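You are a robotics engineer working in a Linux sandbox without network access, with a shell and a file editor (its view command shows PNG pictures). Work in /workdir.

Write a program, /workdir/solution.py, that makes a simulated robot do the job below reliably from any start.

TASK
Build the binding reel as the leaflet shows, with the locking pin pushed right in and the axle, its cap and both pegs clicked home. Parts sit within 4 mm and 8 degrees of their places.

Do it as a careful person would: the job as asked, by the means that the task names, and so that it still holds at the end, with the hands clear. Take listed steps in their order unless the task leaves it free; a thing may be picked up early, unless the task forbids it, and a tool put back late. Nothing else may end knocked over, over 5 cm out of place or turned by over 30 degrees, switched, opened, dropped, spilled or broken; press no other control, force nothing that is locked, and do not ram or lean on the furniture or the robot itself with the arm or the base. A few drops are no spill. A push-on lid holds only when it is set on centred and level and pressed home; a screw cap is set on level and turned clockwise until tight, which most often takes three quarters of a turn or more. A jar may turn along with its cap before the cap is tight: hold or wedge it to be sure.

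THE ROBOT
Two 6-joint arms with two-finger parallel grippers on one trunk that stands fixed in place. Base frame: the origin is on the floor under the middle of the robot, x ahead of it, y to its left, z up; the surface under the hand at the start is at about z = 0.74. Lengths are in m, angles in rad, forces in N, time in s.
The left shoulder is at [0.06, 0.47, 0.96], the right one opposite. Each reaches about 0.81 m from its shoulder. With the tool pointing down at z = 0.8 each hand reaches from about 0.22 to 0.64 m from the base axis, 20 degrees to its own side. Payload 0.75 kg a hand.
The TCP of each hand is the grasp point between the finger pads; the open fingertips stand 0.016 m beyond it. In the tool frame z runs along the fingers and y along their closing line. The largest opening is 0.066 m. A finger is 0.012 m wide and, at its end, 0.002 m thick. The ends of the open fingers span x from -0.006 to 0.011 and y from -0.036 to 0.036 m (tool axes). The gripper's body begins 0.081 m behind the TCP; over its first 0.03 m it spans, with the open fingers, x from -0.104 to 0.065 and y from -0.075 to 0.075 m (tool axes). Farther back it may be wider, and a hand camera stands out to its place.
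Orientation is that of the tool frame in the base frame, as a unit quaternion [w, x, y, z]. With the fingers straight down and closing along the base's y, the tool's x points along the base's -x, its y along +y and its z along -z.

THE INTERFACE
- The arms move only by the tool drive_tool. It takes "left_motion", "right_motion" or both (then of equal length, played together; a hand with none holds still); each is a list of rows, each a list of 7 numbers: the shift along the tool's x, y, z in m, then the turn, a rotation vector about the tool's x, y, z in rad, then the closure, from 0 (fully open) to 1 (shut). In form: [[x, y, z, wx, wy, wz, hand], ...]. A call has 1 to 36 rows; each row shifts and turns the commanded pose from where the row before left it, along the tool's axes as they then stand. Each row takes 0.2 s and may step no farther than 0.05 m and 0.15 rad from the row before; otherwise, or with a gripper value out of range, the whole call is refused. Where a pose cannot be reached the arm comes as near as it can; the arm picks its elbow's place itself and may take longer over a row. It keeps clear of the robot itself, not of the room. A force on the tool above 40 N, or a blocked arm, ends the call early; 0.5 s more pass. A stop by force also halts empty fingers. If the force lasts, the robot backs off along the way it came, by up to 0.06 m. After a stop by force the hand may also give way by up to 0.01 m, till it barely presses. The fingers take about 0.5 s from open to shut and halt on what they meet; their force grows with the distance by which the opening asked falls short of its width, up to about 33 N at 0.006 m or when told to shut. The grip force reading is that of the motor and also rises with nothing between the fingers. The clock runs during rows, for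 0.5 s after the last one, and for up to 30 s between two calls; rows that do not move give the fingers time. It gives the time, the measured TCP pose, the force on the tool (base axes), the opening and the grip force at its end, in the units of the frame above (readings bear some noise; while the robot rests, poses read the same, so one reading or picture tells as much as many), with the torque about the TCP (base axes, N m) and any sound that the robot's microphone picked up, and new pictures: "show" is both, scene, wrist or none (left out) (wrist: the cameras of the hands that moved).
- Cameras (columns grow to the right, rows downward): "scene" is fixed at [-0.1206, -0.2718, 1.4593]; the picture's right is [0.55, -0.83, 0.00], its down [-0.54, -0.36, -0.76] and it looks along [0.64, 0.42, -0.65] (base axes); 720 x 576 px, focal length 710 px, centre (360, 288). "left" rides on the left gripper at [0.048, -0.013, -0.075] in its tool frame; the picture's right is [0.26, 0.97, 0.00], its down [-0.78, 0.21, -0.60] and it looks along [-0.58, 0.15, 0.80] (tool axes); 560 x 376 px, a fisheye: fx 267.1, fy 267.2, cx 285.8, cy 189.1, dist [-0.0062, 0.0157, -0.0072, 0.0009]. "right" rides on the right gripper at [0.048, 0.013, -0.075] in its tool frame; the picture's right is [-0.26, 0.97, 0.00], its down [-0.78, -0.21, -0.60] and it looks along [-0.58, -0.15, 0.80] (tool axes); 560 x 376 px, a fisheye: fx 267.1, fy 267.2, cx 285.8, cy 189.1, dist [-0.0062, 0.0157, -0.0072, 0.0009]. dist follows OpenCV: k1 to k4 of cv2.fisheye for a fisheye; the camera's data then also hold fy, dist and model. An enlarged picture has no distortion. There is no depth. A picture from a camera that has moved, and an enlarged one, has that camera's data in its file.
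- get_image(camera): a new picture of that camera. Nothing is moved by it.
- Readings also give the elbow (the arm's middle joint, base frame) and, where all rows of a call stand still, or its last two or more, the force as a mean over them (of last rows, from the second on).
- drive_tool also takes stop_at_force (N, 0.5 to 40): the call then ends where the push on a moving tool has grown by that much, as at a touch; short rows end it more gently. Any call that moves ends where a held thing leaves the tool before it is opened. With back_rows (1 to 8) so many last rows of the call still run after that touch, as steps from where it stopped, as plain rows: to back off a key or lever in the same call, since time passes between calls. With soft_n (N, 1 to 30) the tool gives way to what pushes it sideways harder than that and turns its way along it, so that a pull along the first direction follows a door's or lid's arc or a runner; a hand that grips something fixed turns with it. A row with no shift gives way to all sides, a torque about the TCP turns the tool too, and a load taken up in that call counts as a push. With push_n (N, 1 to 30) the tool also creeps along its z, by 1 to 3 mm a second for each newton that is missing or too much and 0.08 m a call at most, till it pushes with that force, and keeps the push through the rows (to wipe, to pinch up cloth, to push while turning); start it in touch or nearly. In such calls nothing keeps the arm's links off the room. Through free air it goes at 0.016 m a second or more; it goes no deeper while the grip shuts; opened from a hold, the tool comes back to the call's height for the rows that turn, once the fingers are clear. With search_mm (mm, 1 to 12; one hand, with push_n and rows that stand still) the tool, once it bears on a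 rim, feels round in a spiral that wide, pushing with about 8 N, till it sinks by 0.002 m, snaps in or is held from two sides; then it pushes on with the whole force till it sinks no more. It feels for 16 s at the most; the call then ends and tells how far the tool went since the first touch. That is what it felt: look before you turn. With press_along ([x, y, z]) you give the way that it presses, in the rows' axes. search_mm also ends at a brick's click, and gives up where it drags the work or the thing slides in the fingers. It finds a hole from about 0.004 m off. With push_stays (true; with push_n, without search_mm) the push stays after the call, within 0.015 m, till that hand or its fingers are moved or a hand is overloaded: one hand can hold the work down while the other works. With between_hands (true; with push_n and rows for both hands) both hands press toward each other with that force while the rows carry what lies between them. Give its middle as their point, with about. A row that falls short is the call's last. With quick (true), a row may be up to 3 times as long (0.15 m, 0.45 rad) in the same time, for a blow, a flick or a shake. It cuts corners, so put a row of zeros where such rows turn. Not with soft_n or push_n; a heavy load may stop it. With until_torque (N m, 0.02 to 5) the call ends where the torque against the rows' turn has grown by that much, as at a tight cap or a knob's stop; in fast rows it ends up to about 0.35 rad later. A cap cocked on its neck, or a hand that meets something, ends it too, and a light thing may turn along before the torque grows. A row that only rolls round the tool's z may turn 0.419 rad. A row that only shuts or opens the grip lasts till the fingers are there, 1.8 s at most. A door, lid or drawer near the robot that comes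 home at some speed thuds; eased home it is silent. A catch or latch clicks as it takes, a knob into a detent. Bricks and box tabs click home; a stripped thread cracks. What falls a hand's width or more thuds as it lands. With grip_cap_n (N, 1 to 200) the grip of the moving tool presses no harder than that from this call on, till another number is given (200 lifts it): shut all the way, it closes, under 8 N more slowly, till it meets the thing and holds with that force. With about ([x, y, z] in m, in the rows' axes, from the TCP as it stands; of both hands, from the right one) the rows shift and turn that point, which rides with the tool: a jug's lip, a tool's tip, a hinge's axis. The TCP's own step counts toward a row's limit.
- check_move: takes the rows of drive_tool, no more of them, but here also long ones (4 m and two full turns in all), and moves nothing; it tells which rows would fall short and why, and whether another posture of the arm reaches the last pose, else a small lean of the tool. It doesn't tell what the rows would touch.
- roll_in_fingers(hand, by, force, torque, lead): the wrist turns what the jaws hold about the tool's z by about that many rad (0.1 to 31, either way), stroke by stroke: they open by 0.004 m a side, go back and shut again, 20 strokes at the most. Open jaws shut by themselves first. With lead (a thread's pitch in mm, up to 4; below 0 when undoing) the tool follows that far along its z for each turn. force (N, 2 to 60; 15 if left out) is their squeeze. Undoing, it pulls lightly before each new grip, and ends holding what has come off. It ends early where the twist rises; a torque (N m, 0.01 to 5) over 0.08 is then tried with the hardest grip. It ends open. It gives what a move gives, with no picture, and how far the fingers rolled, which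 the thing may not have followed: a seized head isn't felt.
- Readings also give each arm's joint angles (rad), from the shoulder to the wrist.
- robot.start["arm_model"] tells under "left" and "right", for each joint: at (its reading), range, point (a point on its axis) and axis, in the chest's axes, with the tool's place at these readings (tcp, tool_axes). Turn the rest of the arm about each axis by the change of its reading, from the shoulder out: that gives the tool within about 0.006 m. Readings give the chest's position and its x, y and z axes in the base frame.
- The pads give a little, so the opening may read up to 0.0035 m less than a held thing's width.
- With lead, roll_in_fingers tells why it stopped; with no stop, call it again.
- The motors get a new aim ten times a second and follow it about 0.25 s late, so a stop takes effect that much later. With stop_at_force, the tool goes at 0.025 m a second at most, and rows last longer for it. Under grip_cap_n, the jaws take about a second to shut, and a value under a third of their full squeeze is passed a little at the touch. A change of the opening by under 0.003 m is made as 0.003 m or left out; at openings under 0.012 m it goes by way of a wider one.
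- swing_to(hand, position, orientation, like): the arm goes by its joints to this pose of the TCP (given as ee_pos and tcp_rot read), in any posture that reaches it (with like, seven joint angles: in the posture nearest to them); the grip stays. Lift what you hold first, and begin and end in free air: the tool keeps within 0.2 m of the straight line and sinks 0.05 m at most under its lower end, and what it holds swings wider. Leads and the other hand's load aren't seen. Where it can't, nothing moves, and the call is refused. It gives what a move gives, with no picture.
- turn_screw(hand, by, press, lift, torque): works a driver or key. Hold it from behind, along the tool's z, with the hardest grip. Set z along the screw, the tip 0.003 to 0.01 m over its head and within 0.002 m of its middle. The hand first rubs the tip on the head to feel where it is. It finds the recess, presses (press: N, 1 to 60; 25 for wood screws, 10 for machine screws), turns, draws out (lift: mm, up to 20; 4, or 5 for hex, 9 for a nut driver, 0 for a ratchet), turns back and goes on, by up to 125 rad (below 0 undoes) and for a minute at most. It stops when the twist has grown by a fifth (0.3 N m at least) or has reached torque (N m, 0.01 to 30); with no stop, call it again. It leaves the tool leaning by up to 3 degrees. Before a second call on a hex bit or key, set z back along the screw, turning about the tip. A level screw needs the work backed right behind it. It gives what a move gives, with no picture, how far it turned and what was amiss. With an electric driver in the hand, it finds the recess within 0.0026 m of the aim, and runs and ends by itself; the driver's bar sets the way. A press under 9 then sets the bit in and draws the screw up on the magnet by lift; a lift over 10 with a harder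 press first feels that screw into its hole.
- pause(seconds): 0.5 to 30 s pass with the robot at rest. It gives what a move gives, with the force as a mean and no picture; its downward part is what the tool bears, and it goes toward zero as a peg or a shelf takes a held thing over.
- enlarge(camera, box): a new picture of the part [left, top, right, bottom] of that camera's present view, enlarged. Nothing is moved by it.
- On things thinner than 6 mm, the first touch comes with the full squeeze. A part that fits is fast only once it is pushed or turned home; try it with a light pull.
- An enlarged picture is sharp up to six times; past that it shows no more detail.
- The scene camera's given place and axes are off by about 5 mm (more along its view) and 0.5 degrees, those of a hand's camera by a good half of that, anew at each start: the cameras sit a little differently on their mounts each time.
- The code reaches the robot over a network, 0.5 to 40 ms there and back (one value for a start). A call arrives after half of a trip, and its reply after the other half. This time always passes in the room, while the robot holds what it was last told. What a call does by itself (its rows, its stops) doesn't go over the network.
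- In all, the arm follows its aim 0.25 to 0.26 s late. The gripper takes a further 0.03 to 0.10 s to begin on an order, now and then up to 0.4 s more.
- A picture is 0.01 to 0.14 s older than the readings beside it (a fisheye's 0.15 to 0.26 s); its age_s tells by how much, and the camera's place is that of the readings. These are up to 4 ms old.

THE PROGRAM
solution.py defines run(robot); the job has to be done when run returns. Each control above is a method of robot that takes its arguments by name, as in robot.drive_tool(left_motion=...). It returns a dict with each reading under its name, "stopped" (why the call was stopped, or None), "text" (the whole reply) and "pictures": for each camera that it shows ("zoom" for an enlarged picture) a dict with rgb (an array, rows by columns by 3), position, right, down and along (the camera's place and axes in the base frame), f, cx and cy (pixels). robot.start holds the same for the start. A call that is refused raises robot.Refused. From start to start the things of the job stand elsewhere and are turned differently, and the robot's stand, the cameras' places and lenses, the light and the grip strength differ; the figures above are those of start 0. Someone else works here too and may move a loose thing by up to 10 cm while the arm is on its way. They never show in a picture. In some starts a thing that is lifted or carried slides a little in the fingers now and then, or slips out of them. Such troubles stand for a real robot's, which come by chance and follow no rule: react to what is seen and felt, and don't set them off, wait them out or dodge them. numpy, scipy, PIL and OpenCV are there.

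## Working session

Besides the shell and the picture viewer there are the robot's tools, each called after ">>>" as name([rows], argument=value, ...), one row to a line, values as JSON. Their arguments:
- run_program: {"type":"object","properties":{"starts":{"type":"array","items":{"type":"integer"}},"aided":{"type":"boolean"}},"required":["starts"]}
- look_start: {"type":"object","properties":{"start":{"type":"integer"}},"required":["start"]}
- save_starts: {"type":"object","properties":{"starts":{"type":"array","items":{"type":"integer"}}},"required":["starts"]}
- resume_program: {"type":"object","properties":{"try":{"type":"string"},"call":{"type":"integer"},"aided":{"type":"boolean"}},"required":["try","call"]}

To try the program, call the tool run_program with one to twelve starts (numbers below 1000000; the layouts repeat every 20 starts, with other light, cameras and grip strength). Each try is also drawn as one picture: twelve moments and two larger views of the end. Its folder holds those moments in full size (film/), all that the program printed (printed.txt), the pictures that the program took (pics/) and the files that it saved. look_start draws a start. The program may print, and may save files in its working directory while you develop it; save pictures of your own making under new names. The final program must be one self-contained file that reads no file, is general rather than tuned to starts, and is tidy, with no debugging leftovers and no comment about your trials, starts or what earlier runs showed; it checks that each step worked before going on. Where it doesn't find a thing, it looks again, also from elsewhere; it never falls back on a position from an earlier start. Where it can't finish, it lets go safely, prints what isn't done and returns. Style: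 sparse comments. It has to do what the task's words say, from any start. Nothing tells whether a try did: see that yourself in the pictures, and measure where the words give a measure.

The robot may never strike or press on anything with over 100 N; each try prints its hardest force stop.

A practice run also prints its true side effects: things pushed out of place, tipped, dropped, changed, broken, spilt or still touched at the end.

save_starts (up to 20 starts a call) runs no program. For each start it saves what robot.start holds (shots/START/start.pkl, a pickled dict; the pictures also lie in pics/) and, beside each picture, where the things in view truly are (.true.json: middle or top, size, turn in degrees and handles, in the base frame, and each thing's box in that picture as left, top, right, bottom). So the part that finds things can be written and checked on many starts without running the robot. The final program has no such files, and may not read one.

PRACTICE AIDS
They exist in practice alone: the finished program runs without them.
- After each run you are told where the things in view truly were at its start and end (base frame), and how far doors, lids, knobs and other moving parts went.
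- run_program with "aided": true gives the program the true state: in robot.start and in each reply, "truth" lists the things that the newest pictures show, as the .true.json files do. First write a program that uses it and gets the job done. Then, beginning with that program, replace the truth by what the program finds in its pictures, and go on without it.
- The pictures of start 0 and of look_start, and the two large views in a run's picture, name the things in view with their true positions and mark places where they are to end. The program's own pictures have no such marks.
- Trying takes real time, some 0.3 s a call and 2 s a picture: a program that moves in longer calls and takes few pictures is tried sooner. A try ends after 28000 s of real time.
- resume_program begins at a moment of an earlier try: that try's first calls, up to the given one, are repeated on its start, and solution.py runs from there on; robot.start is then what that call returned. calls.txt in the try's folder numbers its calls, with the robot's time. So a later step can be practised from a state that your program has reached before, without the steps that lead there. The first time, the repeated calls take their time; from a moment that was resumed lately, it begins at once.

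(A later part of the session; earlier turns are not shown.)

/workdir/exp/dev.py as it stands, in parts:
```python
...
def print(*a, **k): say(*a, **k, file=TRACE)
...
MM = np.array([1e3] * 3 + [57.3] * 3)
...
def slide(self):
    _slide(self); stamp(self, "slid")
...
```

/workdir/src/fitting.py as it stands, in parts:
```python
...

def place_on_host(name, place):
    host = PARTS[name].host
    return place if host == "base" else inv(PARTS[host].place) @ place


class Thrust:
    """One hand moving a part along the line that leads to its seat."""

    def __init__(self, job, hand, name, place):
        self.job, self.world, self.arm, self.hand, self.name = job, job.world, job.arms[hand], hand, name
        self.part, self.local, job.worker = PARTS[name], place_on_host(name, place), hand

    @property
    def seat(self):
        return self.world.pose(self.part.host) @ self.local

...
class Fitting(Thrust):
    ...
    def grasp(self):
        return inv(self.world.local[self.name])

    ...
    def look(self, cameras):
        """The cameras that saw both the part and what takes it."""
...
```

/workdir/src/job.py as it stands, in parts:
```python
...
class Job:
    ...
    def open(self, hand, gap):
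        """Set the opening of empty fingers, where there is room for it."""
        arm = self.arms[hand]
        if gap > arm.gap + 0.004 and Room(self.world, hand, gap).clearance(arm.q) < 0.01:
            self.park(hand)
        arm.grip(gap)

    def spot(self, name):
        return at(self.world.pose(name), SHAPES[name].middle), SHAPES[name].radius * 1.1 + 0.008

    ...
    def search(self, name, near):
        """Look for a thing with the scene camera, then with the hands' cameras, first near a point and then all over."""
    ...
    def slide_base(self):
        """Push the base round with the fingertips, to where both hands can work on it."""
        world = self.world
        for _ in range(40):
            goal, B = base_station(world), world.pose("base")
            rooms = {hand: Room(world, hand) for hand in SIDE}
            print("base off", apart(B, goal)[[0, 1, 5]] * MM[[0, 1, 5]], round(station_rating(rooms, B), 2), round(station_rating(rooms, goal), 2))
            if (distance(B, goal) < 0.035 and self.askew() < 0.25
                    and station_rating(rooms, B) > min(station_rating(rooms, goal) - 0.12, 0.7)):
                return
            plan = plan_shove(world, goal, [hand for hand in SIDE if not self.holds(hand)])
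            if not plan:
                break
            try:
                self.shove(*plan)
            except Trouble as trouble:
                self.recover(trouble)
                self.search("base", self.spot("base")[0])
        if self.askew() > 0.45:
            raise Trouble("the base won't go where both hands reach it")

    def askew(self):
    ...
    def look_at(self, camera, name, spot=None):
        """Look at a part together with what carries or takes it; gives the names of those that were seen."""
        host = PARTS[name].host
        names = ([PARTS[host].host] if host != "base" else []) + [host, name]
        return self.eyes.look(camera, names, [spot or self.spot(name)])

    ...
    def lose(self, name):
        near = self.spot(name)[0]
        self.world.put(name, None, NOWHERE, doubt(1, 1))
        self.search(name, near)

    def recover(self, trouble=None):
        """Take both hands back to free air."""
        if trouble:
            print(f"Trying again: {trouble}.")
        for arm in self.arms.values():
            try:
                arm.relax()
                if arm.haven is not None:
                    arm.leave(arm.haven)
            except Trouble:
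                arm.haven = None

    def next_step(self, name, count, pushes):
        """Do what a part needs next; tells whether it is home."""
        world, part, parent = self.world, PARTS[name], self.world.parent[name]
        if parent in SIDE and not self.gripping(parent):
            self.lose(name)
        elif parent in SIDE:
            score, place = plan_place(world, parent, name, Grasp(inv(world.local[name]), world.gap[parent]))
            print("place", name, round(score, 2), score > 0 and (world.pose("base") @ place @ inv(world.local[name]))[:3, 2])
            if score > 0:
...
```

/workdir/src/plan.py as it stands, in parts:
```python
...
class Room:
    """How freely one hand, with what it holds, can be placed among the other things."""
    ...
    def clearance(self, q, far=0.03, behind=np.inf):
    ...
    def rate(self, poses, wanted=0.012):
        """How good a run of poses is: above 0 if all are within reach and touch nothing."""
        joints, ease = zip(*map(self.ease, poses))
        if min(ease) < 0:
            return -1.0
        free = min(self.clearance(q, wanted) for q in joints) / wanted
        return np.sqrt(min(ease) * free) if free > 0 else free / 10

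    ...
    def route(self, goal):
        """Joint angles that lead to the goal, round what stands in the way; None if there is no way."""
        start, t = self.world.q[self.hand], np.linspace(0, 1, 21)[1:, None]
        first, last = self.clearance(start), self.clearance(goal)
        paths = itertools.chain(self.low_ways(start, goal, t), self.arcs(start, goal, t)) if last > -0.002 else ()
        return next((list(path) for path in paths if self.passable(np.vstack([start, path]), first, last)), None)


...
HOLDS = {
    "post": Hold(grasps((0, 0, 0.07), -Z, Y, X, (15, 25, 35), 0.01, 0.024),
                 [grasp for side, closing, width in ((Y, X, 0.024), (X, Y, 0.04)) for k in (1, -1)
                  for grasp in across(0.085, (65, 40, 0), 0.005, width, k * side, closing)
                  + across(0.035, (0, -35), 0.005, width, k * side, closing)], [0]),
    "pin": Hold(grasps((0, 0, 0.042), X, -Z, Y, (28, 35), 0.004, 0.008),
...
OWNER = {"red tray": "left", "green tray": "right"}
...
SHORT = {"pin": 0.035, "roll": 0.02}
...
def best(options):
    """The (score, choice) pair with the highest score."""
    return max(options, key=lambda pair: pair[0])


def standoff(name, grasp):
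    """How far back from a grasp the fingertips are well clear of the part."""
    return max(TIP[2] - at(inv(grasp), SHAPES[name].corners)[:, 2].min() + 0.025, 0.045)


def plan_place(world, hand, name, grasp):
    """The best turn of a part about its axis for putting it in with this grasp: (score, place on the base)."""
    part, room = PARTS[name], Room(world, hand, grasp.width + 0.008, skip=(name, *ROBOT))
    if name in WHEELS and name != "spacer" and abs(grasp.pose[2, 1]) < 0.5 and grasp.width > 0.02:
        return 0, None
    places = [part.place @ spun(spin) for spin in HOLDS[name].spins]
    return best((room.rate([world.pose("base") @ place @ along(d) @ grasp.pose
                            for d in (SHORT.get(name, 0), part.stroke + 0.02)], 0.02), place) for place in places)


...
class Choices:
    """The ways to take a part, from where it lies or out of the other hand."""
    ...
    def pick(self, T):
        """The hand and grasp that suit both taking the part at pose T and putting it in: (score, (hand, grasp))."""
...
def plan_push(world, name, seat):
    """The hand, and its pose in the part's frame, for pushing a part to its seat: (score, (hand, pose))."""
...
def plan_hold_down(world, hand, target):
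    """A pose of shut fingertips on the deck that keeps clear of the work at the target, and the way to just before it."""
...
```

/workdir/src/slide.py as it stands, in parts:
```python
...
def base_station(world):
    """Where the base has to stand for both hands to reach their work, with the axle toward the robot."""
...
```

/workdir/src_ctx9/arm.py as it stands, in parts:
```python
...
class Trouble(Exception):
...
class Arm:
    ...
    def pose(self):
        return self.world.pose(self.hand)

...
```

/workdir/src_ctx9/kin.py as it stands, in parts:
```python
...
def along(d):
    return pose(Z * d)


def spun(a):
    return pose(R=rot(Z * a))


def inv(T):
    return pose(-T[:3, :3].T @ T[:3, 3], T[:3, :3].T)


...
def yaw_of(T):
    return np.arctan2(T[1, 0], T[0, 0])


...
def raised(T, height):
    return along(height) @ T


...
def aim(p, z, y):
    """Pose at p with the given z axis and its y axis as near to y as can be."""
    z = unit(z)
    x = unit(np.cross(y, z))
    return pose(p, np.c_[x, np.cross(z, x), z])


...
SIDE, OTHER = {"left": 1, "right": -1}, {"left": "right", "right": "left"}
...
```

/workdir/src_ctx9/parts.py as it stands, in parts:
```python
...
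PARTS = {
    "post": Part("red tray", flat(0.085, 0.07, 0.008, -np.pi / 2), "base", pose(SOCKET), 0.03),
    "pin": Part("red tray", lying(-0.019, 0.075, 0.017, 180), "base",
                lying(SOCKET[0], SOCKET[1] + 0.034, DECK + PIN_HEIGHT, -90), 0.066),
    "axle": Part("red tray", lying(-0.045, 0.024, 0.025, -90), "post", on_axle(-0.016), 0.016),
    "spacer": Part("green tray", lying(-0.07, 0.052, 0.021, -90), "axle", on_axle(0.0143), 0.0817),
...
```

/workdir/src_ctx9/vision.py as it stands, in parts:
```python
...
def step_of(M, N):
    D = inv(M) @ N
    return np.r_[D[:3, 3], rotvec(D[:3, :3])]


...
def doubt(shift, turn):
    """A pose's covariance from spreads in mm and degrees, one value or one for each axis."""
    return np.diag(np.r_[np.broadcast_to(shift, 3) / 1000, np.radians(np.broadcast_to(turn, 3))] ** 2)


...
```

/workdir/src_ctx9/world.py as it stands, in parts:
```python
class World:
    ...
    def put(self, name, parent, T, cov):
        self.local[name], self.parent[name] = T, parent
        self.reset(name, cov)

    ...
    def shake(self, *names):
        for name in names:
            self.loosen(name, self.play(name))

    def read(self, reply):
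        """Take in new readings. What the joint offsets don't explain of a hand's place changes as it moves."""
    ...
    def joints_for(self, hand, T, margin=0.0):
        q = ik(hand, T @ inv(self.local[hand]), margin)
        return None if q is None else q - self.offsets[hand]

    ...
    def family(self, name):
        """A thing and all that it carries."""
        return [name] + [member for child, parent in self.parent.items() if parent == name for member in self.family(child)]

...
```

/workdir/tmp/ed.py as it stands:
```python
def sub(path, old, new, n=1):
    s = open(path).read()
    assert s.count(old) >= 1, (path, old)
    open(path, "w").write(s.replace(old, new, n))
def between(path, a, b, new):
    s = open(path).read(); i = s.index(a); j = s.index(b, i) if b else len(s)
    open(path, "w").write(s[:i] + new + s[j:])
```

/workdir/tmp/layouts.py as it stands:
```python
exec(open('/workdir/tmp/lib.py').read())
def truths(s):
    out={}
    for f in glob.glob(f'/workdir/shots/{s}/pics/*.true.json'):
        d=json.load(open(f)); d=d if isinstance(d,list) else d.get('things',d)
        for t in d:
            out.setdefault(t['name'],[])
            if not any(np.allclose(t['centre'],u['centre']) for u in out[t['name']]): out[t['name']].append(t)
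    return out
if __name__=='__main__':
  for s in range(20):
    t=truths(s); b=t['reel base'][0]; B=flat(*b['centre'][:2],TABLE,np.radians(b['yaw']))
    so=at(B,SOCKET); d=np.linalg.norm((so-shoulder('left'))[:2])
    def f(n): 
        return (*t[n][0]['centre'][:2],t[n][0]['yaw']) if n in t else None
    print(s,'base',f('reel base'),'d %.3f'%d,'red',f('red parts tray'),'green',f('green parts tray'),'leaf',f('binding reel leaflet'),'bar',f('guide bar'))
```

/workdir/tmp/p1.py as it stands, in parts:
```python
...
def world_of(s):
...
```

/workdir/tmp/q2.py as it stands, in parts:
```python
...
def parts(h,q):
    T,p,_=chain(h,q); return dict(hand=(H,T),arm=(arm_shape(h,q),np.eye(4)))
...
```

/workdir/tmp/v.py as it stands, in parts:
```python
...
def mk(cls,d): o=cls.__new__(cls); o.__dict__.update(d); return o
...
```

```bash
cd /workdir; grep "TRUE" runs/044_start110/trace.txt | cut -c1-150; sed -n 215,236p runs/044_start110/trace.txt | cut -c1-200; cat > tmp/c6.py <<'EOF'
exec(open('/workdir/tmp/v.py').read().split("if __na"+"me__")[0])
for d in sorted(glob.glob('/workdir/runs/044*')):
    worst={}
    for f in sorted(glob.glob(d+'/looks/*.after')):
        W=mk(World,pickle.load(open(f,'rb')))
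        for n in ('post','axle'):
            if W.parent.get(n)==PARTS[n].host and W.parent.get('plain disc')!='green tray':
                e=step_of(place_on_host(n,PARTS[n].place),W.local[n])*MM
                e[5]*=n=='post'
                if np.abs(e).max()>np.abs(worst.get(n,(0,))[0]).max(): worst[n]=e.round(1),f[-10:-6]
    print(d[-3:],worst)
EOF
python3 tmp/c6.py
```

```text
  TRUE post age 0 [ 0.11  1.21 -0.  ] tilt 90 base [0.339, 0.201, 0.766] -177.0
  TRUE pin age 0 [-0.42  0.23  0.  ] tilt 90 base [0.339, 0.201, 0.766] -177.0
  TRUE axle age 0 [ 3.14  0.54 -1.  ] tilt 91 base [0.34, 0.201, 0.766] -177.0
  TRUE spacer age 0 [ 2.82  0.69 -1.  ] tilt 91 base [0.339, 0.201, 0.766] -177.0
  TRUE plain disc age 0 [ 1.86  1.12 -1.  ] tilt 91 base [0.339, 0.201, 0.766] -177.0
  TRUE roll age 0 [-89.78 220.17 -76.  ] tilt 90 base [0.339, 0.201, 0.766] -177.0
place plain disc 0.85 [ 0.03 -0.32 -0.95]
 #457 l: post 0.76/0.24/146 1.5mm 0.5d; axle 0.83/0.52/179 0.5mm 0.4d; plain disc 0.66/0.53/535 0.7mm 0.3d
 #461 s: post 0.81/0.65/350 0.7mm 0.4d; axle 0.96/0.96/97 0.3mm 0.2d; plain disc 0.86/0.75/601 0.9mm 0.7d
 #464 l: post 0.71/0.20/157 0.5mm 0.2d; axle 0.87/0.45/188 0.4mm 0.2d; plain disc 0.61/0.33/507 0.3mm 0.2d; plain disc 0.61/0.34/507 0.3mm 0.2d
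  miss [ 0.32 -1.86  4.18] [ 0.17  0.02 -0.23] ['scene', 'left']
  trim 0.5318488982602201
  press 63.7 0.5 off [-0.42  0.34 63.  ] F [ 1.36 -0.98  1.86] 
  press 58.0 1.5 off [-1.04 -0.97 55.04] F [ 0.45 -1.51  1.12] 
 #471 l: post 0.84/0.47/182 0.6mm 0.1d; axle 0.90/0.50/153 0.3mm 0.2d; plain disc 0.60/0.13/484 0.4mm 0.0d; plain disc 0.60/0.13/484 0.4mm 0.0d
  engaged [-1.39 -0.75 55.16]
  press 50.2 1.5 off [-0.85 -0.75 47.73] F [ 0.66 -2.4   3.17] 
  press 42.7 1.5 off [-0.73 -0.48 39.92] F [ 0.69 -1.38  3.23] 
  press 34.9 1.5 off [-1.61 -0.97 31.8 ] F [ 0.07 -0.6   1.87] 
  press 26.8 1.5 off [-1.06 -1.1  23.48] F [ 1.07 -1.83  3.31] 
  press 18.5 1.5 off [-0.93 -0.77 16.29] F [ 1.45 -1.65  3.22] 
  press 11.3 1.5 off [-0.53 -0.82  8.67] F [ 0.81 -1.89  1.7 ] 
  press 3.7 1.5 off [-0.84 -0.87  0.42] F [ 0.63 -1.13  3.95] 
  press -2.6 3 off [-1.38 -0.62 -4.24] F [-0.77 -1.94  4.79] 
 #485 l: post 0.83/0.66/179 8.5mm 4.3d; axle 0.88/0.78/215 2.3mm 3.3d; plain disc 0.67/0.57/518 0.4mm 0.1d
 #488 s: post 0.62/0.19/136 3.2mm 1.5d; post 0.66/0.22/142 3.0mm 2.2d; axle 0.76/0.56/177 0.7mm 0.3d; plain disc 0.87/0.74/655 1.1mm 0.5d
  proud -0.36216598541000816 [ 0.49  0.28 -0.36  0.1   0.21  0.  ] False
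  TRUE plain disc age 0 [ 1.86  1.12 -1.  ] tilt 91 base [0.339, 0.201, 0.766] -177.0
100 {}
101 {'post': (array([-1.2,  0.3, -0.8,  0.1,  2.2,  0. ]), '0714'), 'axle': (array([-0.5,  0. ,  1. ,  0.6, -0.3,  0. ]), '0514')}
102 {'post': (array([-0.5,  0.2, -0.1, -0.8,  2.2,  0.3]), '0425'), 'axle': (array([-0.3,  0.1,  0.7, -1. , -0.5, -0. ]), '0445')}
103 {'post': (array([-0.7,  0.4, -0.2, -0.1,  1.8,  0.3]), '0468'), 'axle': (array([-0.6,  0.4,  1.1, -1.2,  0. , -0. ]), '0523')}
104 {'post': (array([-0. ,  0.2, -0.5, -0.1,  1.8,  0.4]), '0533'), 'axle': (array([-0.7,  0. ,  1.1,  1.8,  4.2, -0. ]), '0616')}
105 {'post': (array([-1.3,  0.8, -0.7,  0.6,  2.2, -0.2]), '0775'), 'axle': (array([-0.5,  0.1,  1.2,  0.3, -0.3, -0. ]), '0553')}
106 {'post': (array([-1. ,  0.4, -0.6, -0.1,  2. ,  0. ]), '0360'), 'axle': (array([-0.3,  0.1,  1. ,  0.1, -0.2, -0. ]), '0419')}
107 {'post': (array([-0.9,  0.2, -0.7,  0.5,  2. , -0.1]), '0889'), 'axle': (array([-0.4,  0.1,  0.3, -1.6, -0.1,  0. ]), '0762')}
108 {'post': (array([-0.6,  0.1, -0.6, -0.2,  1.9, -0.6]), '0516'), 'axle': (array([-0.4, -0.3,  1.2, -1.4, -0.1,  0. ]), '0463')}
109 {'post': (array([-0.1, -0.4, -0.6, -0.5,  2. ,  0.5]), '0528'), 'axle': (array([-0.3,  0.3,  0.5,  1.1, -0. , -0. ]), '0486')}
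110 {'post': (array([-1.7,  0.2, -0.4, -0.3,  4.4, -0. ]), '0485'), 'axle': (array([-0.4, -0.1,  1.7,  0.2, -3.5,  0. ]), '0485')}
111 {'post': (array([-0.6,  0.3, -0.5,  0.3,  2.3, -0.1]), '0675'), 'axle': (array([-0.5,  0.1,  1.1, -0. , -0.5, -0. ]), '0456')}
```

```bash
cd /workdir; rm -f tmp/a.png; python3 tmp/v.py 044_start110 700 485:1b 485:1 485:0 488:1
```

```text
(no output)
```

View /workdir/tmp/a.png

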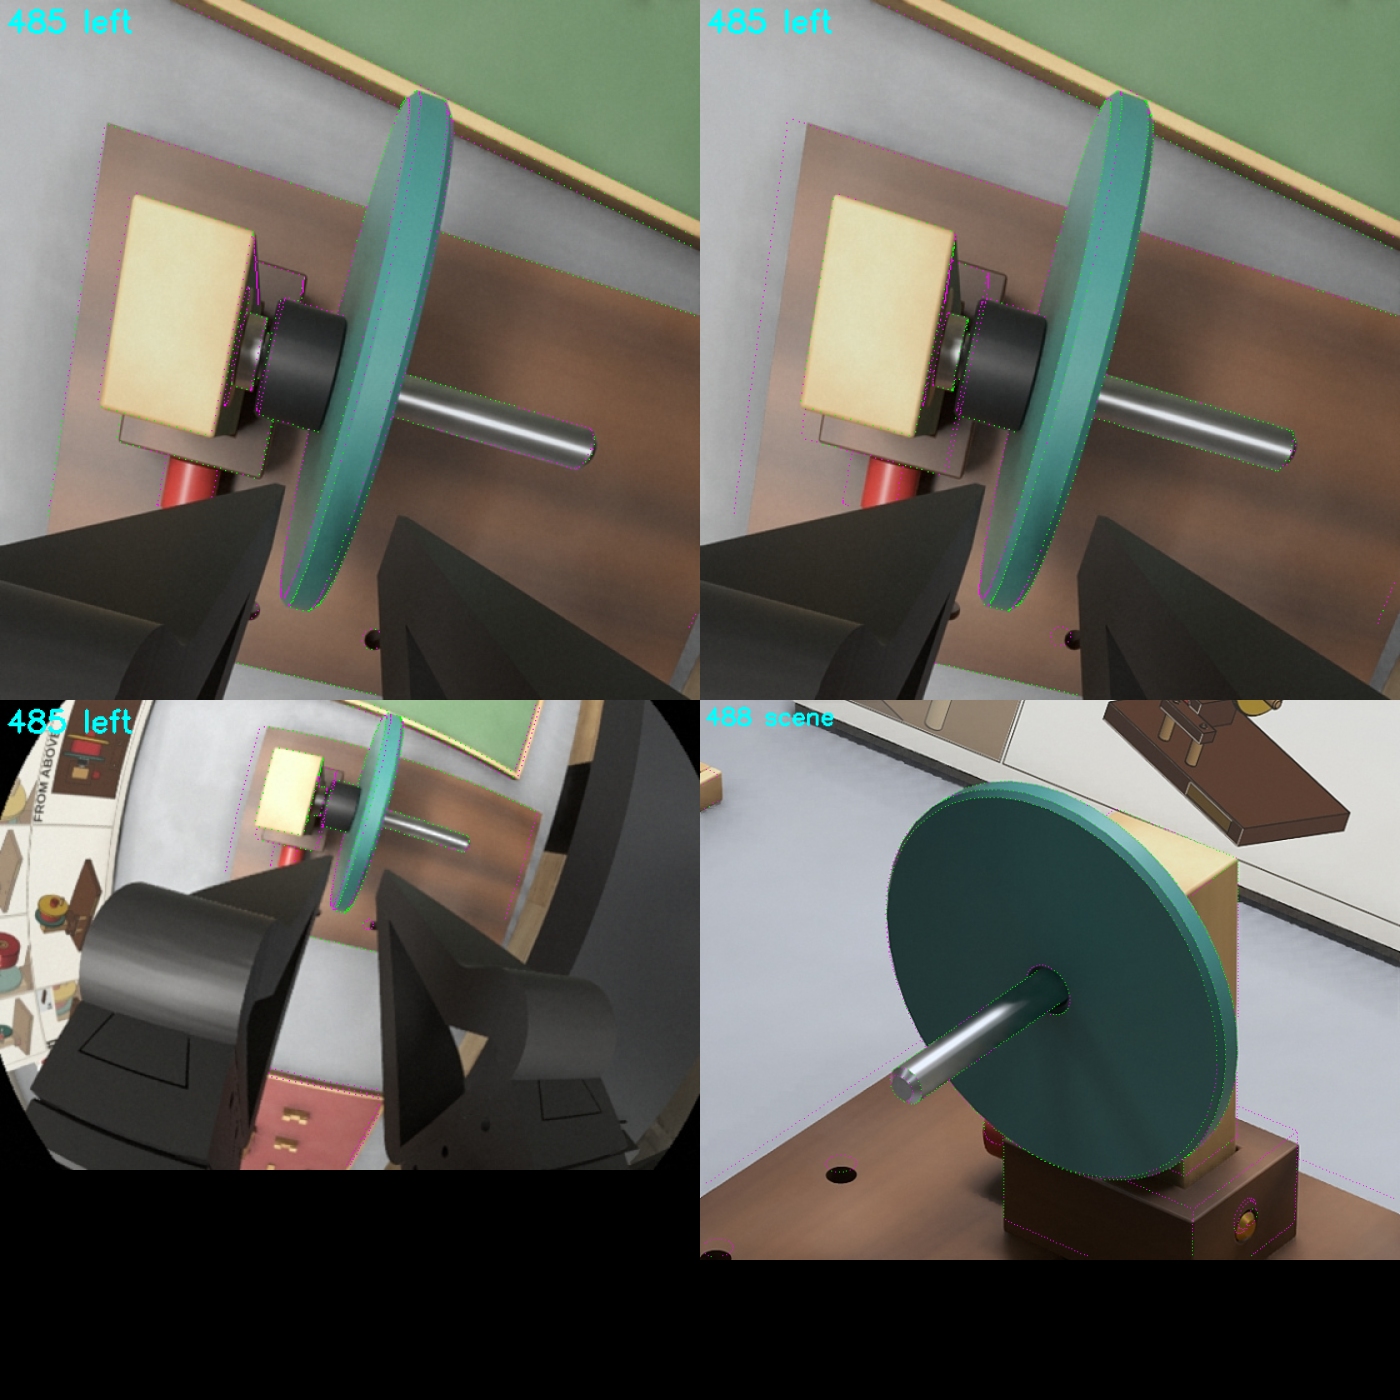

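```bash
cd /workdir; for d in runs/040* runs/044*; do echo "${d##*/}: $(awk '/== survey/{p=1} p' $d/trace.txt | grep "^SEARCH\|^Trying\|^Giving" | cut -c1-60 | sed 's/Trying again: //; s/\[.*//' | tr '\n' '|')"; done
```

```text
040_start41: the left arm was stopped: stopped in row 21 (l|SEARCH axle |the axle lies where the fingers can't take it.|the axle lies where the fingers can't take it.|
040_start42: injected drop.|
040_start44: the base didn't slide as expected.|SEARCH base |the left arm was stopped: stopped in row 5 (le|SEARCH axle |the axle lies where the fingers can't take it.|the axle lies where the fingers can't take it.|
040_start46: the right arm was stopped: stopped in row 6 (r|SEARCH crank disc |injected drop.|SEARCH first peg |the first peg is nowhere to be seen.|SEARCH first peg |the first peg is nowhere to be seen.|SEARCH first peg |
040_start47: injected drop.|SEARCH first peg |the first peg is nowhere to be seen.|SEARCH first peg |the first peg is nowhere to be seen.|SEARCH first peg |
040_start49: the left arm was stopped: stopped in row 4 (le|the bar lies where the fingers can't take it.|the bar lies where the fingers can't take it.|
040_start50: the base didn't slide as expected.|SEARCH base |the fingers missed the pin.|no room to hold the base down.|the right arm fell short.|the right arm fell short.|the right arm was stopped: stopped in row 3 (r|
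040_start52: the left arm was stopped: stopped in row 12 (l|SEARCH axle |the fingers missed the axle.|the fingers missed the axle.|injected drop.|SEARCH second peg |the second peg is nowhere to be seen.|SEARCH second peg |the second peg is nowhere to be seen.|SEARCH second peg |
040_start55: injected drop.|SEARCH base |the post and its place couldn't be seen togeth|SEARCH base |the post and its place couldn't be seen togeth|SEARCH base |SEARCH first peg |the first peg lies where the fingers can't tak|the first peg lies where the fingers can't tak|SEARCH second peg |
040_start56: 
040_start57: the fingers missed the bar.|the fingers missed the bar.|
040_start58: 
044_start100: 
044_start101: SEARCH plain disc |
044_start102: 
044_start103: 
044_start104: the base didn't slide as expected.|SEARCH base |
044_start105: 
044_start106: 
044_start107: the base didn't slide as expected.|SEARCH base |
044_start108: 
044_start109: the base didn't slide as expected.|SEARCH base |the base didn't slide as expected.|SEARCH base |the left hand lost its load.|SEARCH spacer |SEARCH plain disc |
044_start110: the right arm was stopped: stopped in row 6 (r|the right arm was stopped: stopped in row 6 (r|the roll lies where the fingers can't take it.|the roll lies where the fingers can't take it.|Giving up: the roll lies where the fingers can't take it. No|
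044_start111: the right arm was stopped: stopped in row 2 (r|the left arm was stopped: stopped in row 4 (le|
```

```bash
cd /workdir; for r in 101 109; do grep -B3 -A8 "SEARCH plain" runs/044_start$r/trace.txt | cut -c1-250; echo; done; cat exp/pool_all.py exp/inject.py
```

```text
== spacer call 449 t 746.8 real 1392 cpu 169
fetch plain disc from green tray right 0.86 [ 0.49 -0.07 -0.87]
 #456 r: green tray 0.61/0.30/307 2.2mm 0.4d; green tray 0.66/0.30/325 2.8mm 0.8d; plain disc 0.51/0.24/397 3.0mm 3.5d; plain disc 0.55/0.43/481 0.5mm 0.1d; plain disc 0.55/0.44/481 0.5mm 0.1d
SEARCH plain disc [ 0.53 -0.09  0.8 ]
 #460 find s plain disc False true [0.53, -0.084, 0.803] 90
 #464 find r plain disc False true [0.53, -0.084, 0.803] 90
 #467 find r plain disc True 0.71/0.54/183 [534. -90. 801.] 0.71/0.54/181 [534. -90. 801.] 0.71/0.54/183 [534. -90. 801.] true [0.53, -0.084, 0.803] 90
 #471 r: base 0.92/0.86/198 1.1mm 0.4d; red tray 0.67/0.00/8 1.6mm 0.1d; green tray 0.80/0.50/181 1.3mm 0.3d
 #474 find r plain disc True 0.88/0.88/432 [533. -91. 804.] 0.88/0.88/434 [533. -91. 804.] 0.88/0.88/431 [533. -91. 804.] true [0.53, -0.084, 0.803] 90
fetch plain disc from None right 0.88 [ 0.49 -0.07 -0.87]
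 #479 r: plain disc 0.55/0.43/487 0.3mm 0.1d; plain disc 0.55/0.42/487 0.3mm 0.1d; plain disc 0.55/0.43/487 0.3mm 0.1d
  trim 0.5733920898056979

== spacer call 457 t 782.8 real 1482 cpu 192
fetch plain disc from green tray left 0.72 [ 0.64 -0.01 -0.77]
 #463 l: green tray 0.74/0.47/203 1.3mm 0.7d; plain disc 0.44/0.19/383 3.3mm 0.6d; plain disc 0.44/0.08/426 0.7mm 0.1d; plain disc 0.44/0.08/426 0.8mm 0.1d
SEARCH plain disc [0.51 0.04 0.8 ]
 #466 find s plain disc True 0.88/0.86/99 [511.  36. 803.] 0.91/0.90/99 [520.  24. 795.] 0.89/0.86/98 [520.  24. 795.] true [0.517, 0.038, 0.803] 90
 #470 r: base -; red tray -; green tray 0.64/0.47/190 0.7mm 0.2d; green tray 0.65/0.57/186 1.4mm 0.8d
 #473 find r plain disc True 0.85/0.74/704 [511.  36. 802.] 0.85/0.74/704 [511.  36. 802.] 0.85/0.74/705 [511.  36. 802.] true [0.517, 0.038, 0.803] 90
fetch plain disc from None left 0.72 [ 0.64 -0.01 -0.76]
 #479 l: plain disc 0.46/0.19/442 0.7mm 0.4d; plain disc 0.50/0.06/380 7.6mm 5.7d; plain disc 0.46/0.17/441 0.8mm 0.4d
  trim 0.2869716892203215
  gap 0.0071 off [ 0.2  -0.23  0.55 -0.2   0.11  0.15]
 #486 l: plain disc 0.44/0.10/360 0.4mm 0.5d; plain disc 0.44/0.11/359 0.4mm 0.5d; plain disc 0.38/0.09/264 2.9mm 2.8d


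POOL, N_DROP = list(PARTS), 6

START = int(os.getcwd().split("start")[-1])
RNG = np.random.default_rng(START + 1000)
TO_DROP = list(RNG.choice(POOL, N_DROP, replace=False))
say("drops", [str(n) for n in TO_DROP])
DROP = {}
_attach, _follow = World.attach, Arm.follow
def attach(self, name, parent):
    _attach(self, name, parent)
    if parent in SIDE and name in TO_DROP:
        TO_DROP.remove(name); DROP[parent] = "lift" if RNG.random() < .25 else "route"
def follow(self, path, pace=1.0, tries=4):
    plan = DROP.get(self.hand)
    if plan == "lift" or (plan and len(path) == 20):
        del DROP[self.hand]
        k = int(RNG.integers(1, len(path) - 2)) if len(path) > 3 else len(path) - 1
        _follow(self, path[:max(k, 1)], pace)
        self.closure = float(1 - min(self.gap + .016, .066) / .066)
        self.drive([q + SAG for q in path[k:k + 2]], 4, pace)
        print("INJECTED", plan, k, self.pose[:3, 3])
        raise Trouble("injected drop")
    return _follow(self, path, pace, tries)
World.attach, Arm.follow = attach, follow

_lose = Job.lose
class Hopeless(Exception): pass
def lose(self, name):
    try: _lose(self, name)
    except Trouble as t:
        if "nowhere" in str(t): raise Hopeless(str(t))
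        raise
Job.lose = lose

def _run(robot):
    job, failed = Job(robot), []
    job.survey(); job.slide_base()
    for name in PARTS:
        if PARTS[name].host in failed or (name == "bar" and any("peg" in f for f in failed)) or (name == "pin" and "post" in failed):
            failed.append(name); continue
        try:
            job.mount(name)
        except (Trouble, Hopeless) as t:
            say("GAVE UP", name, t); print("GAVE UP", name, t); failed.append(name)
            job.recover(); job.finish()
    job.finish()
    say("failed", failed)
```

```bash
cd /workdir; cat > tmp/e.py <<'EOF'
from ed import *
P='/workdir/src/plan.py'; J='/workdir/src/job.py'; S='/workdir/src/slide.py'; F='/workdir/src/fitting.py'; PA='/workdir/src/parts.py'
sub(J,'''        host = PARTS[name].host
        names = ([PARTS[host].host] if host != "base" else []) + [host, name]
        return self.eyes.look(camera, names, [spot or self.spot(name)])''','''        names = [name]
        while names[0] != "base":
            names.insert(0, PARTS[names[0]].host)
        return self.eyes.look(camera, names, [spot or self.spot(name)])''')
between(F,'def place_on_host','class Thrust','')
open(PA,'a').write('''

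def place_on_host(name, place):
    host = PARTS[name].host
    return place if host == "base" else inv(PARTS[host].place) @ place
''')
sub(P,'''    places = [part.place @ spun(spin) for spin in HOLDS[name].spins]
    return best((room.rate([world.pose("base") @ place @ along(d) @ grasp.pose
                            for d in (SHORT.get(name, 0), part.stroke + 0.02)], 0.02), place) for place in places)''',
'''    host, places = world.pose(part.host), [part.place @ spun(spin) for spin in HOLDS[name].spins]
    return best((room.rate([host @ place_on_host(name, place) @ along(d) @ grasp.pose
                            for d in (SHORT.get(name, 0), part.stroke + 0.02)], 0.02), place) for place in places)''')
sub(J,'''                self.recover(trouble)
        raise Trouble(f"the {name} won't go home")
''','''                self.recover(trouble)
                if troubles.count(str(trouble)) == 2 and not isinstance(trouble, Slip):
                    self.take_stock(name)
        raise Trouble(f"the {name} won't go home")
''')
sub(J,'''    def next_step(self''','''    def take_stock(self, name):
        """Look afresh at the base, at what it carries and at the part whose turn it is."""
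        self.search("base", self.spot("base")[0])
        built = self.world.family("base")
        self.world.shake(*built)
        self.eyes.look("scene", built, [self.spot("base")])
        if self.world.parent[name] in (None, *OWNER):
            self.lose(name)

    def next_step(self''')
EOF
cd tmp && python3 e.py && cd .. && cat tmp/p4.py tmp/p1.py | head -70; cat tmp/f14.py
```

```text
# nominal plans, with hold-down for the grip and for the push
exec(open('/workdir/tmp/p1.py').read().split("if __na"+"me__=='__main__':\n  for s in map")[0])
rest=lambda W,h: W.joints_for(h,aim((0.3,0.47*SIDE[h]-0.05,1.04),-Z,Y))
for s in map(int,sys.argv[1:]):
    W=world_of(s)
    if W is None: print(s,'no tray'); continue
    W.local['base']=base_station(W); print(s,W.local['base'][:2,3],np.degrees(yaw_of(W.local['base'])).round(),end=' '); t=time.time()
    for n,p in PARTS.items():
        for h in SIDE: W.q[h]=rest(W,h)
        sc,ch=Choices(W,n).pick(W.pose(n))
        if not ch: print(n,'NONE',end=' '); W.put(n,'base',p.place,doubt(1,1)); continue
        h,G=ch; s2,place=plan_place(W,h,n,G)
        print(f'{n[:3]}{h[0].upper()}{sc/max(s2,.01):.1f}/{s2:.1f}',end='')
        W.put(n,'base',p.place,doubt(1,1)); seat=W.pose(n)
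        ps,(ph,PG)=plan_push(W,n,seat); print(f' p{ph[0]}{ps:.1f}',end='')
        if n in('axle','cap'):
            for hh,T,gap in ((h,W.pose('base')@place@G.pose,G.width),(ph,seat@PG,0)):
                for k in SIDE: W.q[k]=rest(W,k)
                W.q[hh]=W.joints_for(hh,T); W.gap[hh]=gap; t1=time.time()
                print(' HD%.1f'%plan_hold_down(W,OTHER[hh],seat[:3,3])[0],end=''); W.gap[hh]=.066
        print(end=' | ')
    print('%.0fs'%(time.time()-t),flush=True)
exec(open('/workdir/tmp/layouts.py').read().split("if __na"+"me__")[0])
def world_of(s):
    start=pickle.load(open(f'/workdir/shots/{s}/start.pkl','rb')); W=World(start); Eyes(type('R',(),dict(start=start)),W); t=truths(s)
    if 'red parts tray' not in t: t['red parts tray']=[dict(centre=(np.array(t['reel post'][0]['centre'])-rot(Z*np.radians(t['reel post'][0]['yaw']+96))@[.085,.07,0]),yaw=t['reel post'][0]['yaw']+6)] if 'reel post' in t else None
    if t['red parts tray'] is None: return None
    def fl(n,tray=False):
        u=t[n][0]; yaw=np.radians(u['yaw'])
        return flat(*u['centre'][:2],TABLE,wrap(2*(yaw+np.pi/2))/2 if tray else yaw)
    c=doubt(1,1); W.put('base',None,fl('reel base'),c)
    for n in ('red','green'):
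        if n+' parts tray' not in t: return None
        W.put(n+' tray',None,fl(n+' parts tray',True),c)
    for n,p in PARTS.items():
        W.put(n,p.tray,p.cradle if p.cradle is not None else inv(W.pose(p.tray))@fl('guide bar')@along(.008) if 'guide bar' in t else flat(.026,0,.008,0),c)
    return W
def goal_of(W):
    G=W.pose('green tray'); x=G[0,3]-.035
    y=.112
    while SHAPES['green tray'].clearance(at(inv(G)@flat(x,y,TABLE,np.pi),SHAPES['base'].skin)).min()<.022: y+=.003
    return flat(x,y,TABLE,np.pi)
if __name__=='__main__':
  for s in map(int,sys.argv[1:]):
    W=world_of(s)
    if W is None: print(s,'no tray'); continue
    t=time.time(); W.local['base']=base_station(W); print(s,W.local['base'][:2,3],np.degrees(yaw_of(W.local['base'])).round(),end=' ')
    for n,p in PARTS.items():
        sc,ch=Choices(W,n).pick(W.pose(n))
        if not ch: print(n,'NONE',end=' '); W.put(n,'base',p.place,doubt(1,1)); continue
        h,G=ch; s2,place=plan_place(W,h,n,G)
        A=W.pose(n)@G.pose; B=W.pose('base')@place@G.pose
        if len(sys.argv)<4: print(f'  {n:11s} {h} {sc/max(s2,.01):.2f} {s2:.2f} pick z',A[:3,2],'x',A[:3,0],'place z',B[:3,2],'x',B[:3,0],W.joints_for(h,B))
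        else: print(f'{n[:3]}{h[0].upper()} {sc/max(s2,.01):.1f}/{s2:.1f}',end=' ')
        W.put(n,'base',p.place,doubt(1,1))
    print('%.0fs'%(time.time()-t),flush=True)
# shares on saved looks with the present code; env WB=1 re-balances with the present white_of
exec(open('/workdir/tmp/v.py').read().split("if __na"+"me__")[0])
import re
from collections import defaultdict
def old_white(rgb):
    rgb = np.asarray(rgb, float)[::3, ::3, :3].reshape(-1, 3); value = rgb.max(1)
    white = np.median(rgb[(value - rgb.min(1) < 0.2 * value) & (value > 90) & (value < 245)], 0); return white / white.mean()
@lru_cache(None)
def ratio(run,cam):
    im=cv2.imread(f'/workdir/runs/{run}/pics/000_{cam}.png')[...,::-1]; return (old_white(im)/white_of(im)).astype(np.float32)
def one(a):
    run,n,names=a
    cam,W,pics=load_look(run,n,True); E=mk(Eyes,dict(world=W)); out=[]
    for p in pics: p.rgb=p.rgb*ratio(run,cam); p.tone=np.log(p.rgb+25)
    for name in names:
        if name in SIDE: continue
        f=E.match(cam,pics,name)
        if f: out.append((name,cam[0],run[-3:],n,f.share,f.support))
    return out
jobs=[]
for run in sys.argv[2:]:
    for i,line in enumerate(open(f'/workdir/runs/{run}/trace.txt')):
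        m=re.match(r' #(\d+) \w: (.+)',line)
        if m and i%3==0: jobs.append((run,int(m[1]),list(dict.fromkeys(re.match(r'[a-z ]+',p.strip())[0].strip() for p in m[2].split(';') if p.strip()))))
from multiprocessing import Pool
with Pool(2) as P: R=sum(P.map(one,jobs),[])
pickle.dump(R,open(f'/workdir/tmp/f14_{sys.argv[1]}.pkl','wb'))
if sys.argv[1]!='old':
    O={r[:4]:r for r in pickle.load(open('/workdir/tmp/f14_old.pkl','rb'))}; D=defaultdict(list)
    for r in R:
        if r[:4] in O and max(r[5],O[r[:4]][5])>25: D[r[0]].append((O[r[:4]][4],r[4],r[1],r[2],r[3]))
    for k,v in D.items():
        a=np.array([x[:2] for x in v]); print(k,len(v),a.mean(0),np.percentile(a,10,axis=0),'worst',[(x[2:],round(x[0],2),round(x[1],2)) for x in sorted(v,key=lambda x:x[1]-x[0])[:2]])
```

```bash
cd /workdir; cat > tmp/p4.py <<'EOF'
# nominal plans, with hold-down for the grip and for the push
exec(open('/workdir/tmp/p1.py').read().split("if __na"+"me__=='__main__':\n  for s in map")[0])
rest=lambda W,h: W.joints_for(h,aim((0.3,0.47*SIDE[h]-0.05,1.04),-Z,Y))
for s in map(int,sys.argv[1:]):
    W=world_of(s)
    if W is None: print(s,'no tray'); continue
    W.local['base']=base_station(W); print(s,W.local['base'][:2,3],np.degrees(yaw_of(W.local['base'])).round(),end=' '); t=time.time()
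    for n,p in PARTS.items():
        for h in SIDE: W.q[h]=rest(W,h)
        sc,ch=Choices(W,n).pick(W.pose(n))
        if not ch: print(n,'NONE',end=' '); W.put(n,p.host,place_on_host(n,p.place),doubt(1,1)); continue
        h,G=ch; s2,place=plan_place(W,h,n,G)
        print(f'{n[:3]}{h[0].upper()}{sc/max(s2,.01):.1f}/{s2:.1f}',end='')
        q=W.joints_for(h,W.pose(n)@G.pose@along(-standoff(n,G.pose))); W.gap[h]=G.width+G.slack
        if q is None or not Room(W,h).route(q): print('!way',end='')
        W.q[h]=W.joints_for(h,raised(W.pose(n)@G.pose,.05)); W.gap[h]=G.width; W.put(n,h,inv(G.pose),doubt(1,1))
        q=W.joints_for(h,W.pose('base')@place@along(p.stroke+.03)@G.pose)
        if q is None or not Room(W,h).route(q): print('!carry',end='')
        W.q[h]=rest(W,h); W.gap[h]=.066
        W.put(n,p.host,place_on_host(n,p.place),doubt(1,1)); seat=W.pose(n)
        ps,(ph,PG)=plan_push(W,n,seat); print(f' p{ph[0]}{ps:.1f}',end='')
        if n in('axle','cap'):
            for hh,T,gap in ((h,W.pose('base')@place@G.pose,G.width),(ph,seat@PG,0)):
                for k in SIDE: W.q[k]=rest(W,k)
                o=OTHER[hh]; W.q[hh]=W.joints_for(hh,T); W.gap[hh]=gap; W.gap[o]=0; t1=time.time()
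                H,path=plan_hold_down(W,o,seat[:3,3])
                if path:
                    W.q[o]=path[-1]; back=Room(W,o).route(rest(W,o))
                    print(' HD%.0f%s(%.0fs)'%(Room(W,o,0,skip=['base']).clearance(W.joints_for(o,H),.04,-.015)*1000,'' if back else '!back',time.time()-t1),end='')
                else: print(' HD-NONE',end='')
                W.gap[hh]=W.gap[o]=.066
        print(end=' | ')
    print('%.0fs'%(time.time()-t),flush=True)
EOF
(python3 tmp/p4.py 0 1 2 3 4 5 6 7 8 9 > tmp/o1.txt 2>&1 & python3 tmp/p4.py 10 11 12 13 14 15 16 17 18 19 > tmp/o2.txt 2>&1; wait; cat tmp/o1.txt tmp/o2.txt)
```

```text
Still running in the background as job /tmp/bash_jobs.1000/3b5e3ddcab4a (pid 15506).
```

```bash
cd /workdir; cat tmp/o1.txt; echo; cat tmp/o2.txt; top -bn1 | head -12
```

```text
0 [0.45 0.13] 174.0 posL1.1/0.8 pl0.8 | pinL0.5/0.5 pl0.4 | axlL1.3/1.0 pl0.9 HD40(14s) HD20(12s) | spaR1.2/0.5 pl0.4 | plaR1.0/0.7 pl0.4 | rolR1.1/0.3 pl0.7 | craR1.3/0.4 pl0.6 | capR1.1/0.4 pl0.5 HD40(14s) HD9(13s) | firL1.2/0.8 pl0.9 | secL1.2/0.8 pl0.9 | barL0.7/0.5 pl0.9 | 141s
1 [0.4  0.11] 174.0 posL1.3/0.9 pl0.9 | pinL0.5/0.5 pl0.5 | axlL1.3/1.0 pl0.8 HD38(5s) HD28(16s) | spaR1.1/0.5 pl0.4 | plaR1.1/0.8 pl0.4 | rolR1.3/0.3 pl0.7 | craR1.3/0.4 pl0.6 | capR1.1/0.5 pl0.4 HD40(14s) HD9(21s) | firL1.2/0.8 pl0.9 | secL1.2/0.8 pl0.9 | barL0.7/0.4 pl0.9 | 152s
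2 [0.4  0.12] 174.0 posL1.3/0.9 pl0.9 | pinL0.7/0.5 pl0.5 | axlL1.3/1.0 pl0.8 HD31(17s) HD17(22s) | spaR1.2/0.5 pl0.4 | plaR1.2/0.8 pl0.4 | rolR1.3/0.3 pl0.7 | craR1.3/0.4 pl0.6 | capR1.2/0.5 pl0.4 HD40(13s) HD9(18s) | firL1.2/0.8 pl0.9 | secL1.2/0.8 pl0.9 | barL0.7/0.5 pl0.9 | 172s
3 [0.44 0.14] 174.0 posL1.2/0.9 pl0.9 | pinL0.6/0.5 pl0.4 | axlL1.3/1.0 pl0.9 HD35(8s) HD14(14s) | spaR1.1/0.5 pl0.4 | plaR0.9/0.7 pl0.4 | rolR1.1/0.3 pl0.7 | craR1.3/0.4 pl0.6 | capR1.1/0.4 pl0.5 HD40(11s) HD9(14s) | firL1.2/0.8 pl0.9 | secL1.2/0.8 pl0.9 | barL0.8/0.5 pl0.9 | 133s
4 [0.45 0.15] 174.0 posL1.3/0.8 pl0.9 | pinL0.5/0.5 pl0.4 | axlL1.3/1.0 pl0.9 HD35(7s) HD22(12s) | spaR1.1/0.4 pl0.4 | plaR0.9/0.7 pl0.4 | rolR1.1/0.3 pl0.7 | craR1.3/0.4 pl0.6 | capR1.2/0.4 pl0.5 HD37(15s) HD9(13s) | firL1.2/0.8 pl0.9 | secL1.2/0.8 pl0.9 | barL0.7/0.5 pl0.9 | 138s
5 [0.45 0.12] 174.0 posL1.0/0.8 pl0.7 | pinL0.4/0.4 pl0.4 | axlL1.3/1.0 pl0.9 HD35(12s) HD33(13s) | spaR1.1/0.5 pl0.4 | plaR1.2/0.7 pl0.4 | rolR1.2/0.3 pl0.7 | craR1.3/0.4 pl0.6 | capR1.2/0.4 pl0.5 HD35(18s) HD9(17s) | firL1.2/0.8 pl0.9 | secL1.2/0.8 pl0.9 | barL0.8/0.5 pl0.9 | 157s

10 [0.33 0.2 ] -179.0 posL1.3/1.0 pl1.0 | pinL0.6/0.5 pl0.6 | axlL1.3/1.0 pl0.5 HD-NONE HD13(21s) | spaR1.2/0.4 pl0.4 | plaL0.9/0.9 pl0.4 | rolR1.1/0.3 pl0.5 | craR1.3/0.4 pl0.3 | capR1.1/0.4 pl0.2 HD30(51s) HD11(14s) | firL1.2/0.8 pl0.9 | secL1.2/0.8 pl0.9 | barL0.8/0.6 pl0.9 | 202s
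11 [0.39 0.16] 174.0 posL1.3/1.0 pl0.9 | pinL0.7/0.5 pl0.5 | axlL1.3/1.0 pl0.8 HD23(19s) HD16(14s) | spaR1.2/0.5 pl0.4 | plaR0.9/0.8 pl0.4 | rolR1.1/0.3 pl0.7 | craR1.3/0.4 pl0.6 | capR1.1/0.4 pl0.4 HD35(19s) HD25(14s) | firL1.2/0.8 pl0.9 | secL1.2/0.8 pl0.9 | barL0.7/0.5 pl0.9 | 160s
12 [0.43 0.21] -179.0 posL1.3/1.0 pl0.9 | pinL0.6/0.5 pl0.5 | axlL1.3/1.0 pl0.8 HD35(5s) HD17(7s) | spaL0.6/0.5 pl0.4 | plaL0.8/0.9 pl0.4 | rolR0.7/0.2 pl0.7 | craR1.1/0.3 pl0.6 | capR1.1/0.3 pl0.5 HD40(9s) HD-NONE | firL1.3/0.8 pl0.9 | secL1.2/0.8 pl0.9 | barL0.7/0.5 pl0.9 | 111s
13 [0.38 0.22] -179.0 posL1.3/1.0 pl1.0 | pinL0.7/0.5 pl0.5 | axlL1.3/1.0 pl0.8 HD25(10s) HD18(6s) | spaL0.7/0.5 pl0.4 | plaL0.9/0.9 pl0.4 | rolR0.9/0.2 pl0.7 | craR1.2/0.3 pl0.6 | capR1.1/0.3 pl0.4 HD40(11s) HD-NONE | firL1.2/0.8 pl0.9 | secL1.2/0.8 pl0.9 | barL0.8/0.5 pl0.9 | 133s
14 [0.4  0.13] 174.0 posL1.3/0.9 pl0.9 | pinL0.8/0.5 pl0.5 | axlL1.3/1.0 pl0.8 HD34(13s) HD18(20s) | spaR1.1/0.5 pl0.4 | plaR1.2/0.8 pl0.4 | rolR1.2/0.3 pl0.7 | craR1.3/0.4 pl0.6 | capR1.2/0.5 pl0.4 HD40(17s) HD9(19s) | firL1.2/0.8 pl0.9 | secL1.2/0.8 pl0.9 | barL0.7/0.6 pl0.9 | 173s
15 [0.44 0.15] 174.0 posL1.3/0.8 pl0.9 | pinL0.5/0.5 pl0.4 | axlL1.3/1.0 pl0.9 HD35(8s) HD13(13s) | spaR1.0/0.5 pl0.4 | plaR0.8/0.7 pl0.4 | rolR1.0/0.3 pl0.7 | craR1.3/0.4 pl0.6 | capR1.2/0.4 pl0.5 HD40(12s) HD9(10s) | firL1.2/0.8 pl0.9 | secL1.2/0.8 pl0.9 | barL0.8/0.5 pl0.9 | 128s
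top - 22:42:03 up 14:35,  0 users,  load average: 2.01, 2.00, 1.58
Tasks: 87 total, 3 running, 84 sleep, 0 d-sleep, 0 stopped, 0 zombie
%Cpu(s): 97.7 us,  2.3 sy,  0.0 ni,  0.0 id,  0.0 wa,  0.0 hi,  0.0 si,  0.0 st 
MiB Mem :   3984.7 total,   3436.4 free,    453.6 used,    350.9 buff/cache     
MiB Swap:      0.0 total,      0.0 free,      0.0 used.   3531.2 avail Mem 

  PID USER      PR  NI    VIRT    RES    SHR S  %CPU  %MEM     TIME+ COMMAND
15511 agent     20   0  480664  94084  47684 R  93.7   2.3  17:09.96 python3.13
15510 agent     20   0  480744  93728  47304 R  89.0   2.3  17:06.53 python3.13
  437 root      20   0   28276  22684   5636 S   4.7   0.6   8:08.68 python3.13
14314 root      20   0       0      0      0 I   4.7   0.0   0:07.93 kdamond.0
    1 root      10 -10   64648  13052   9192 S   0.0   0.3   3:51.26 process_a+
```

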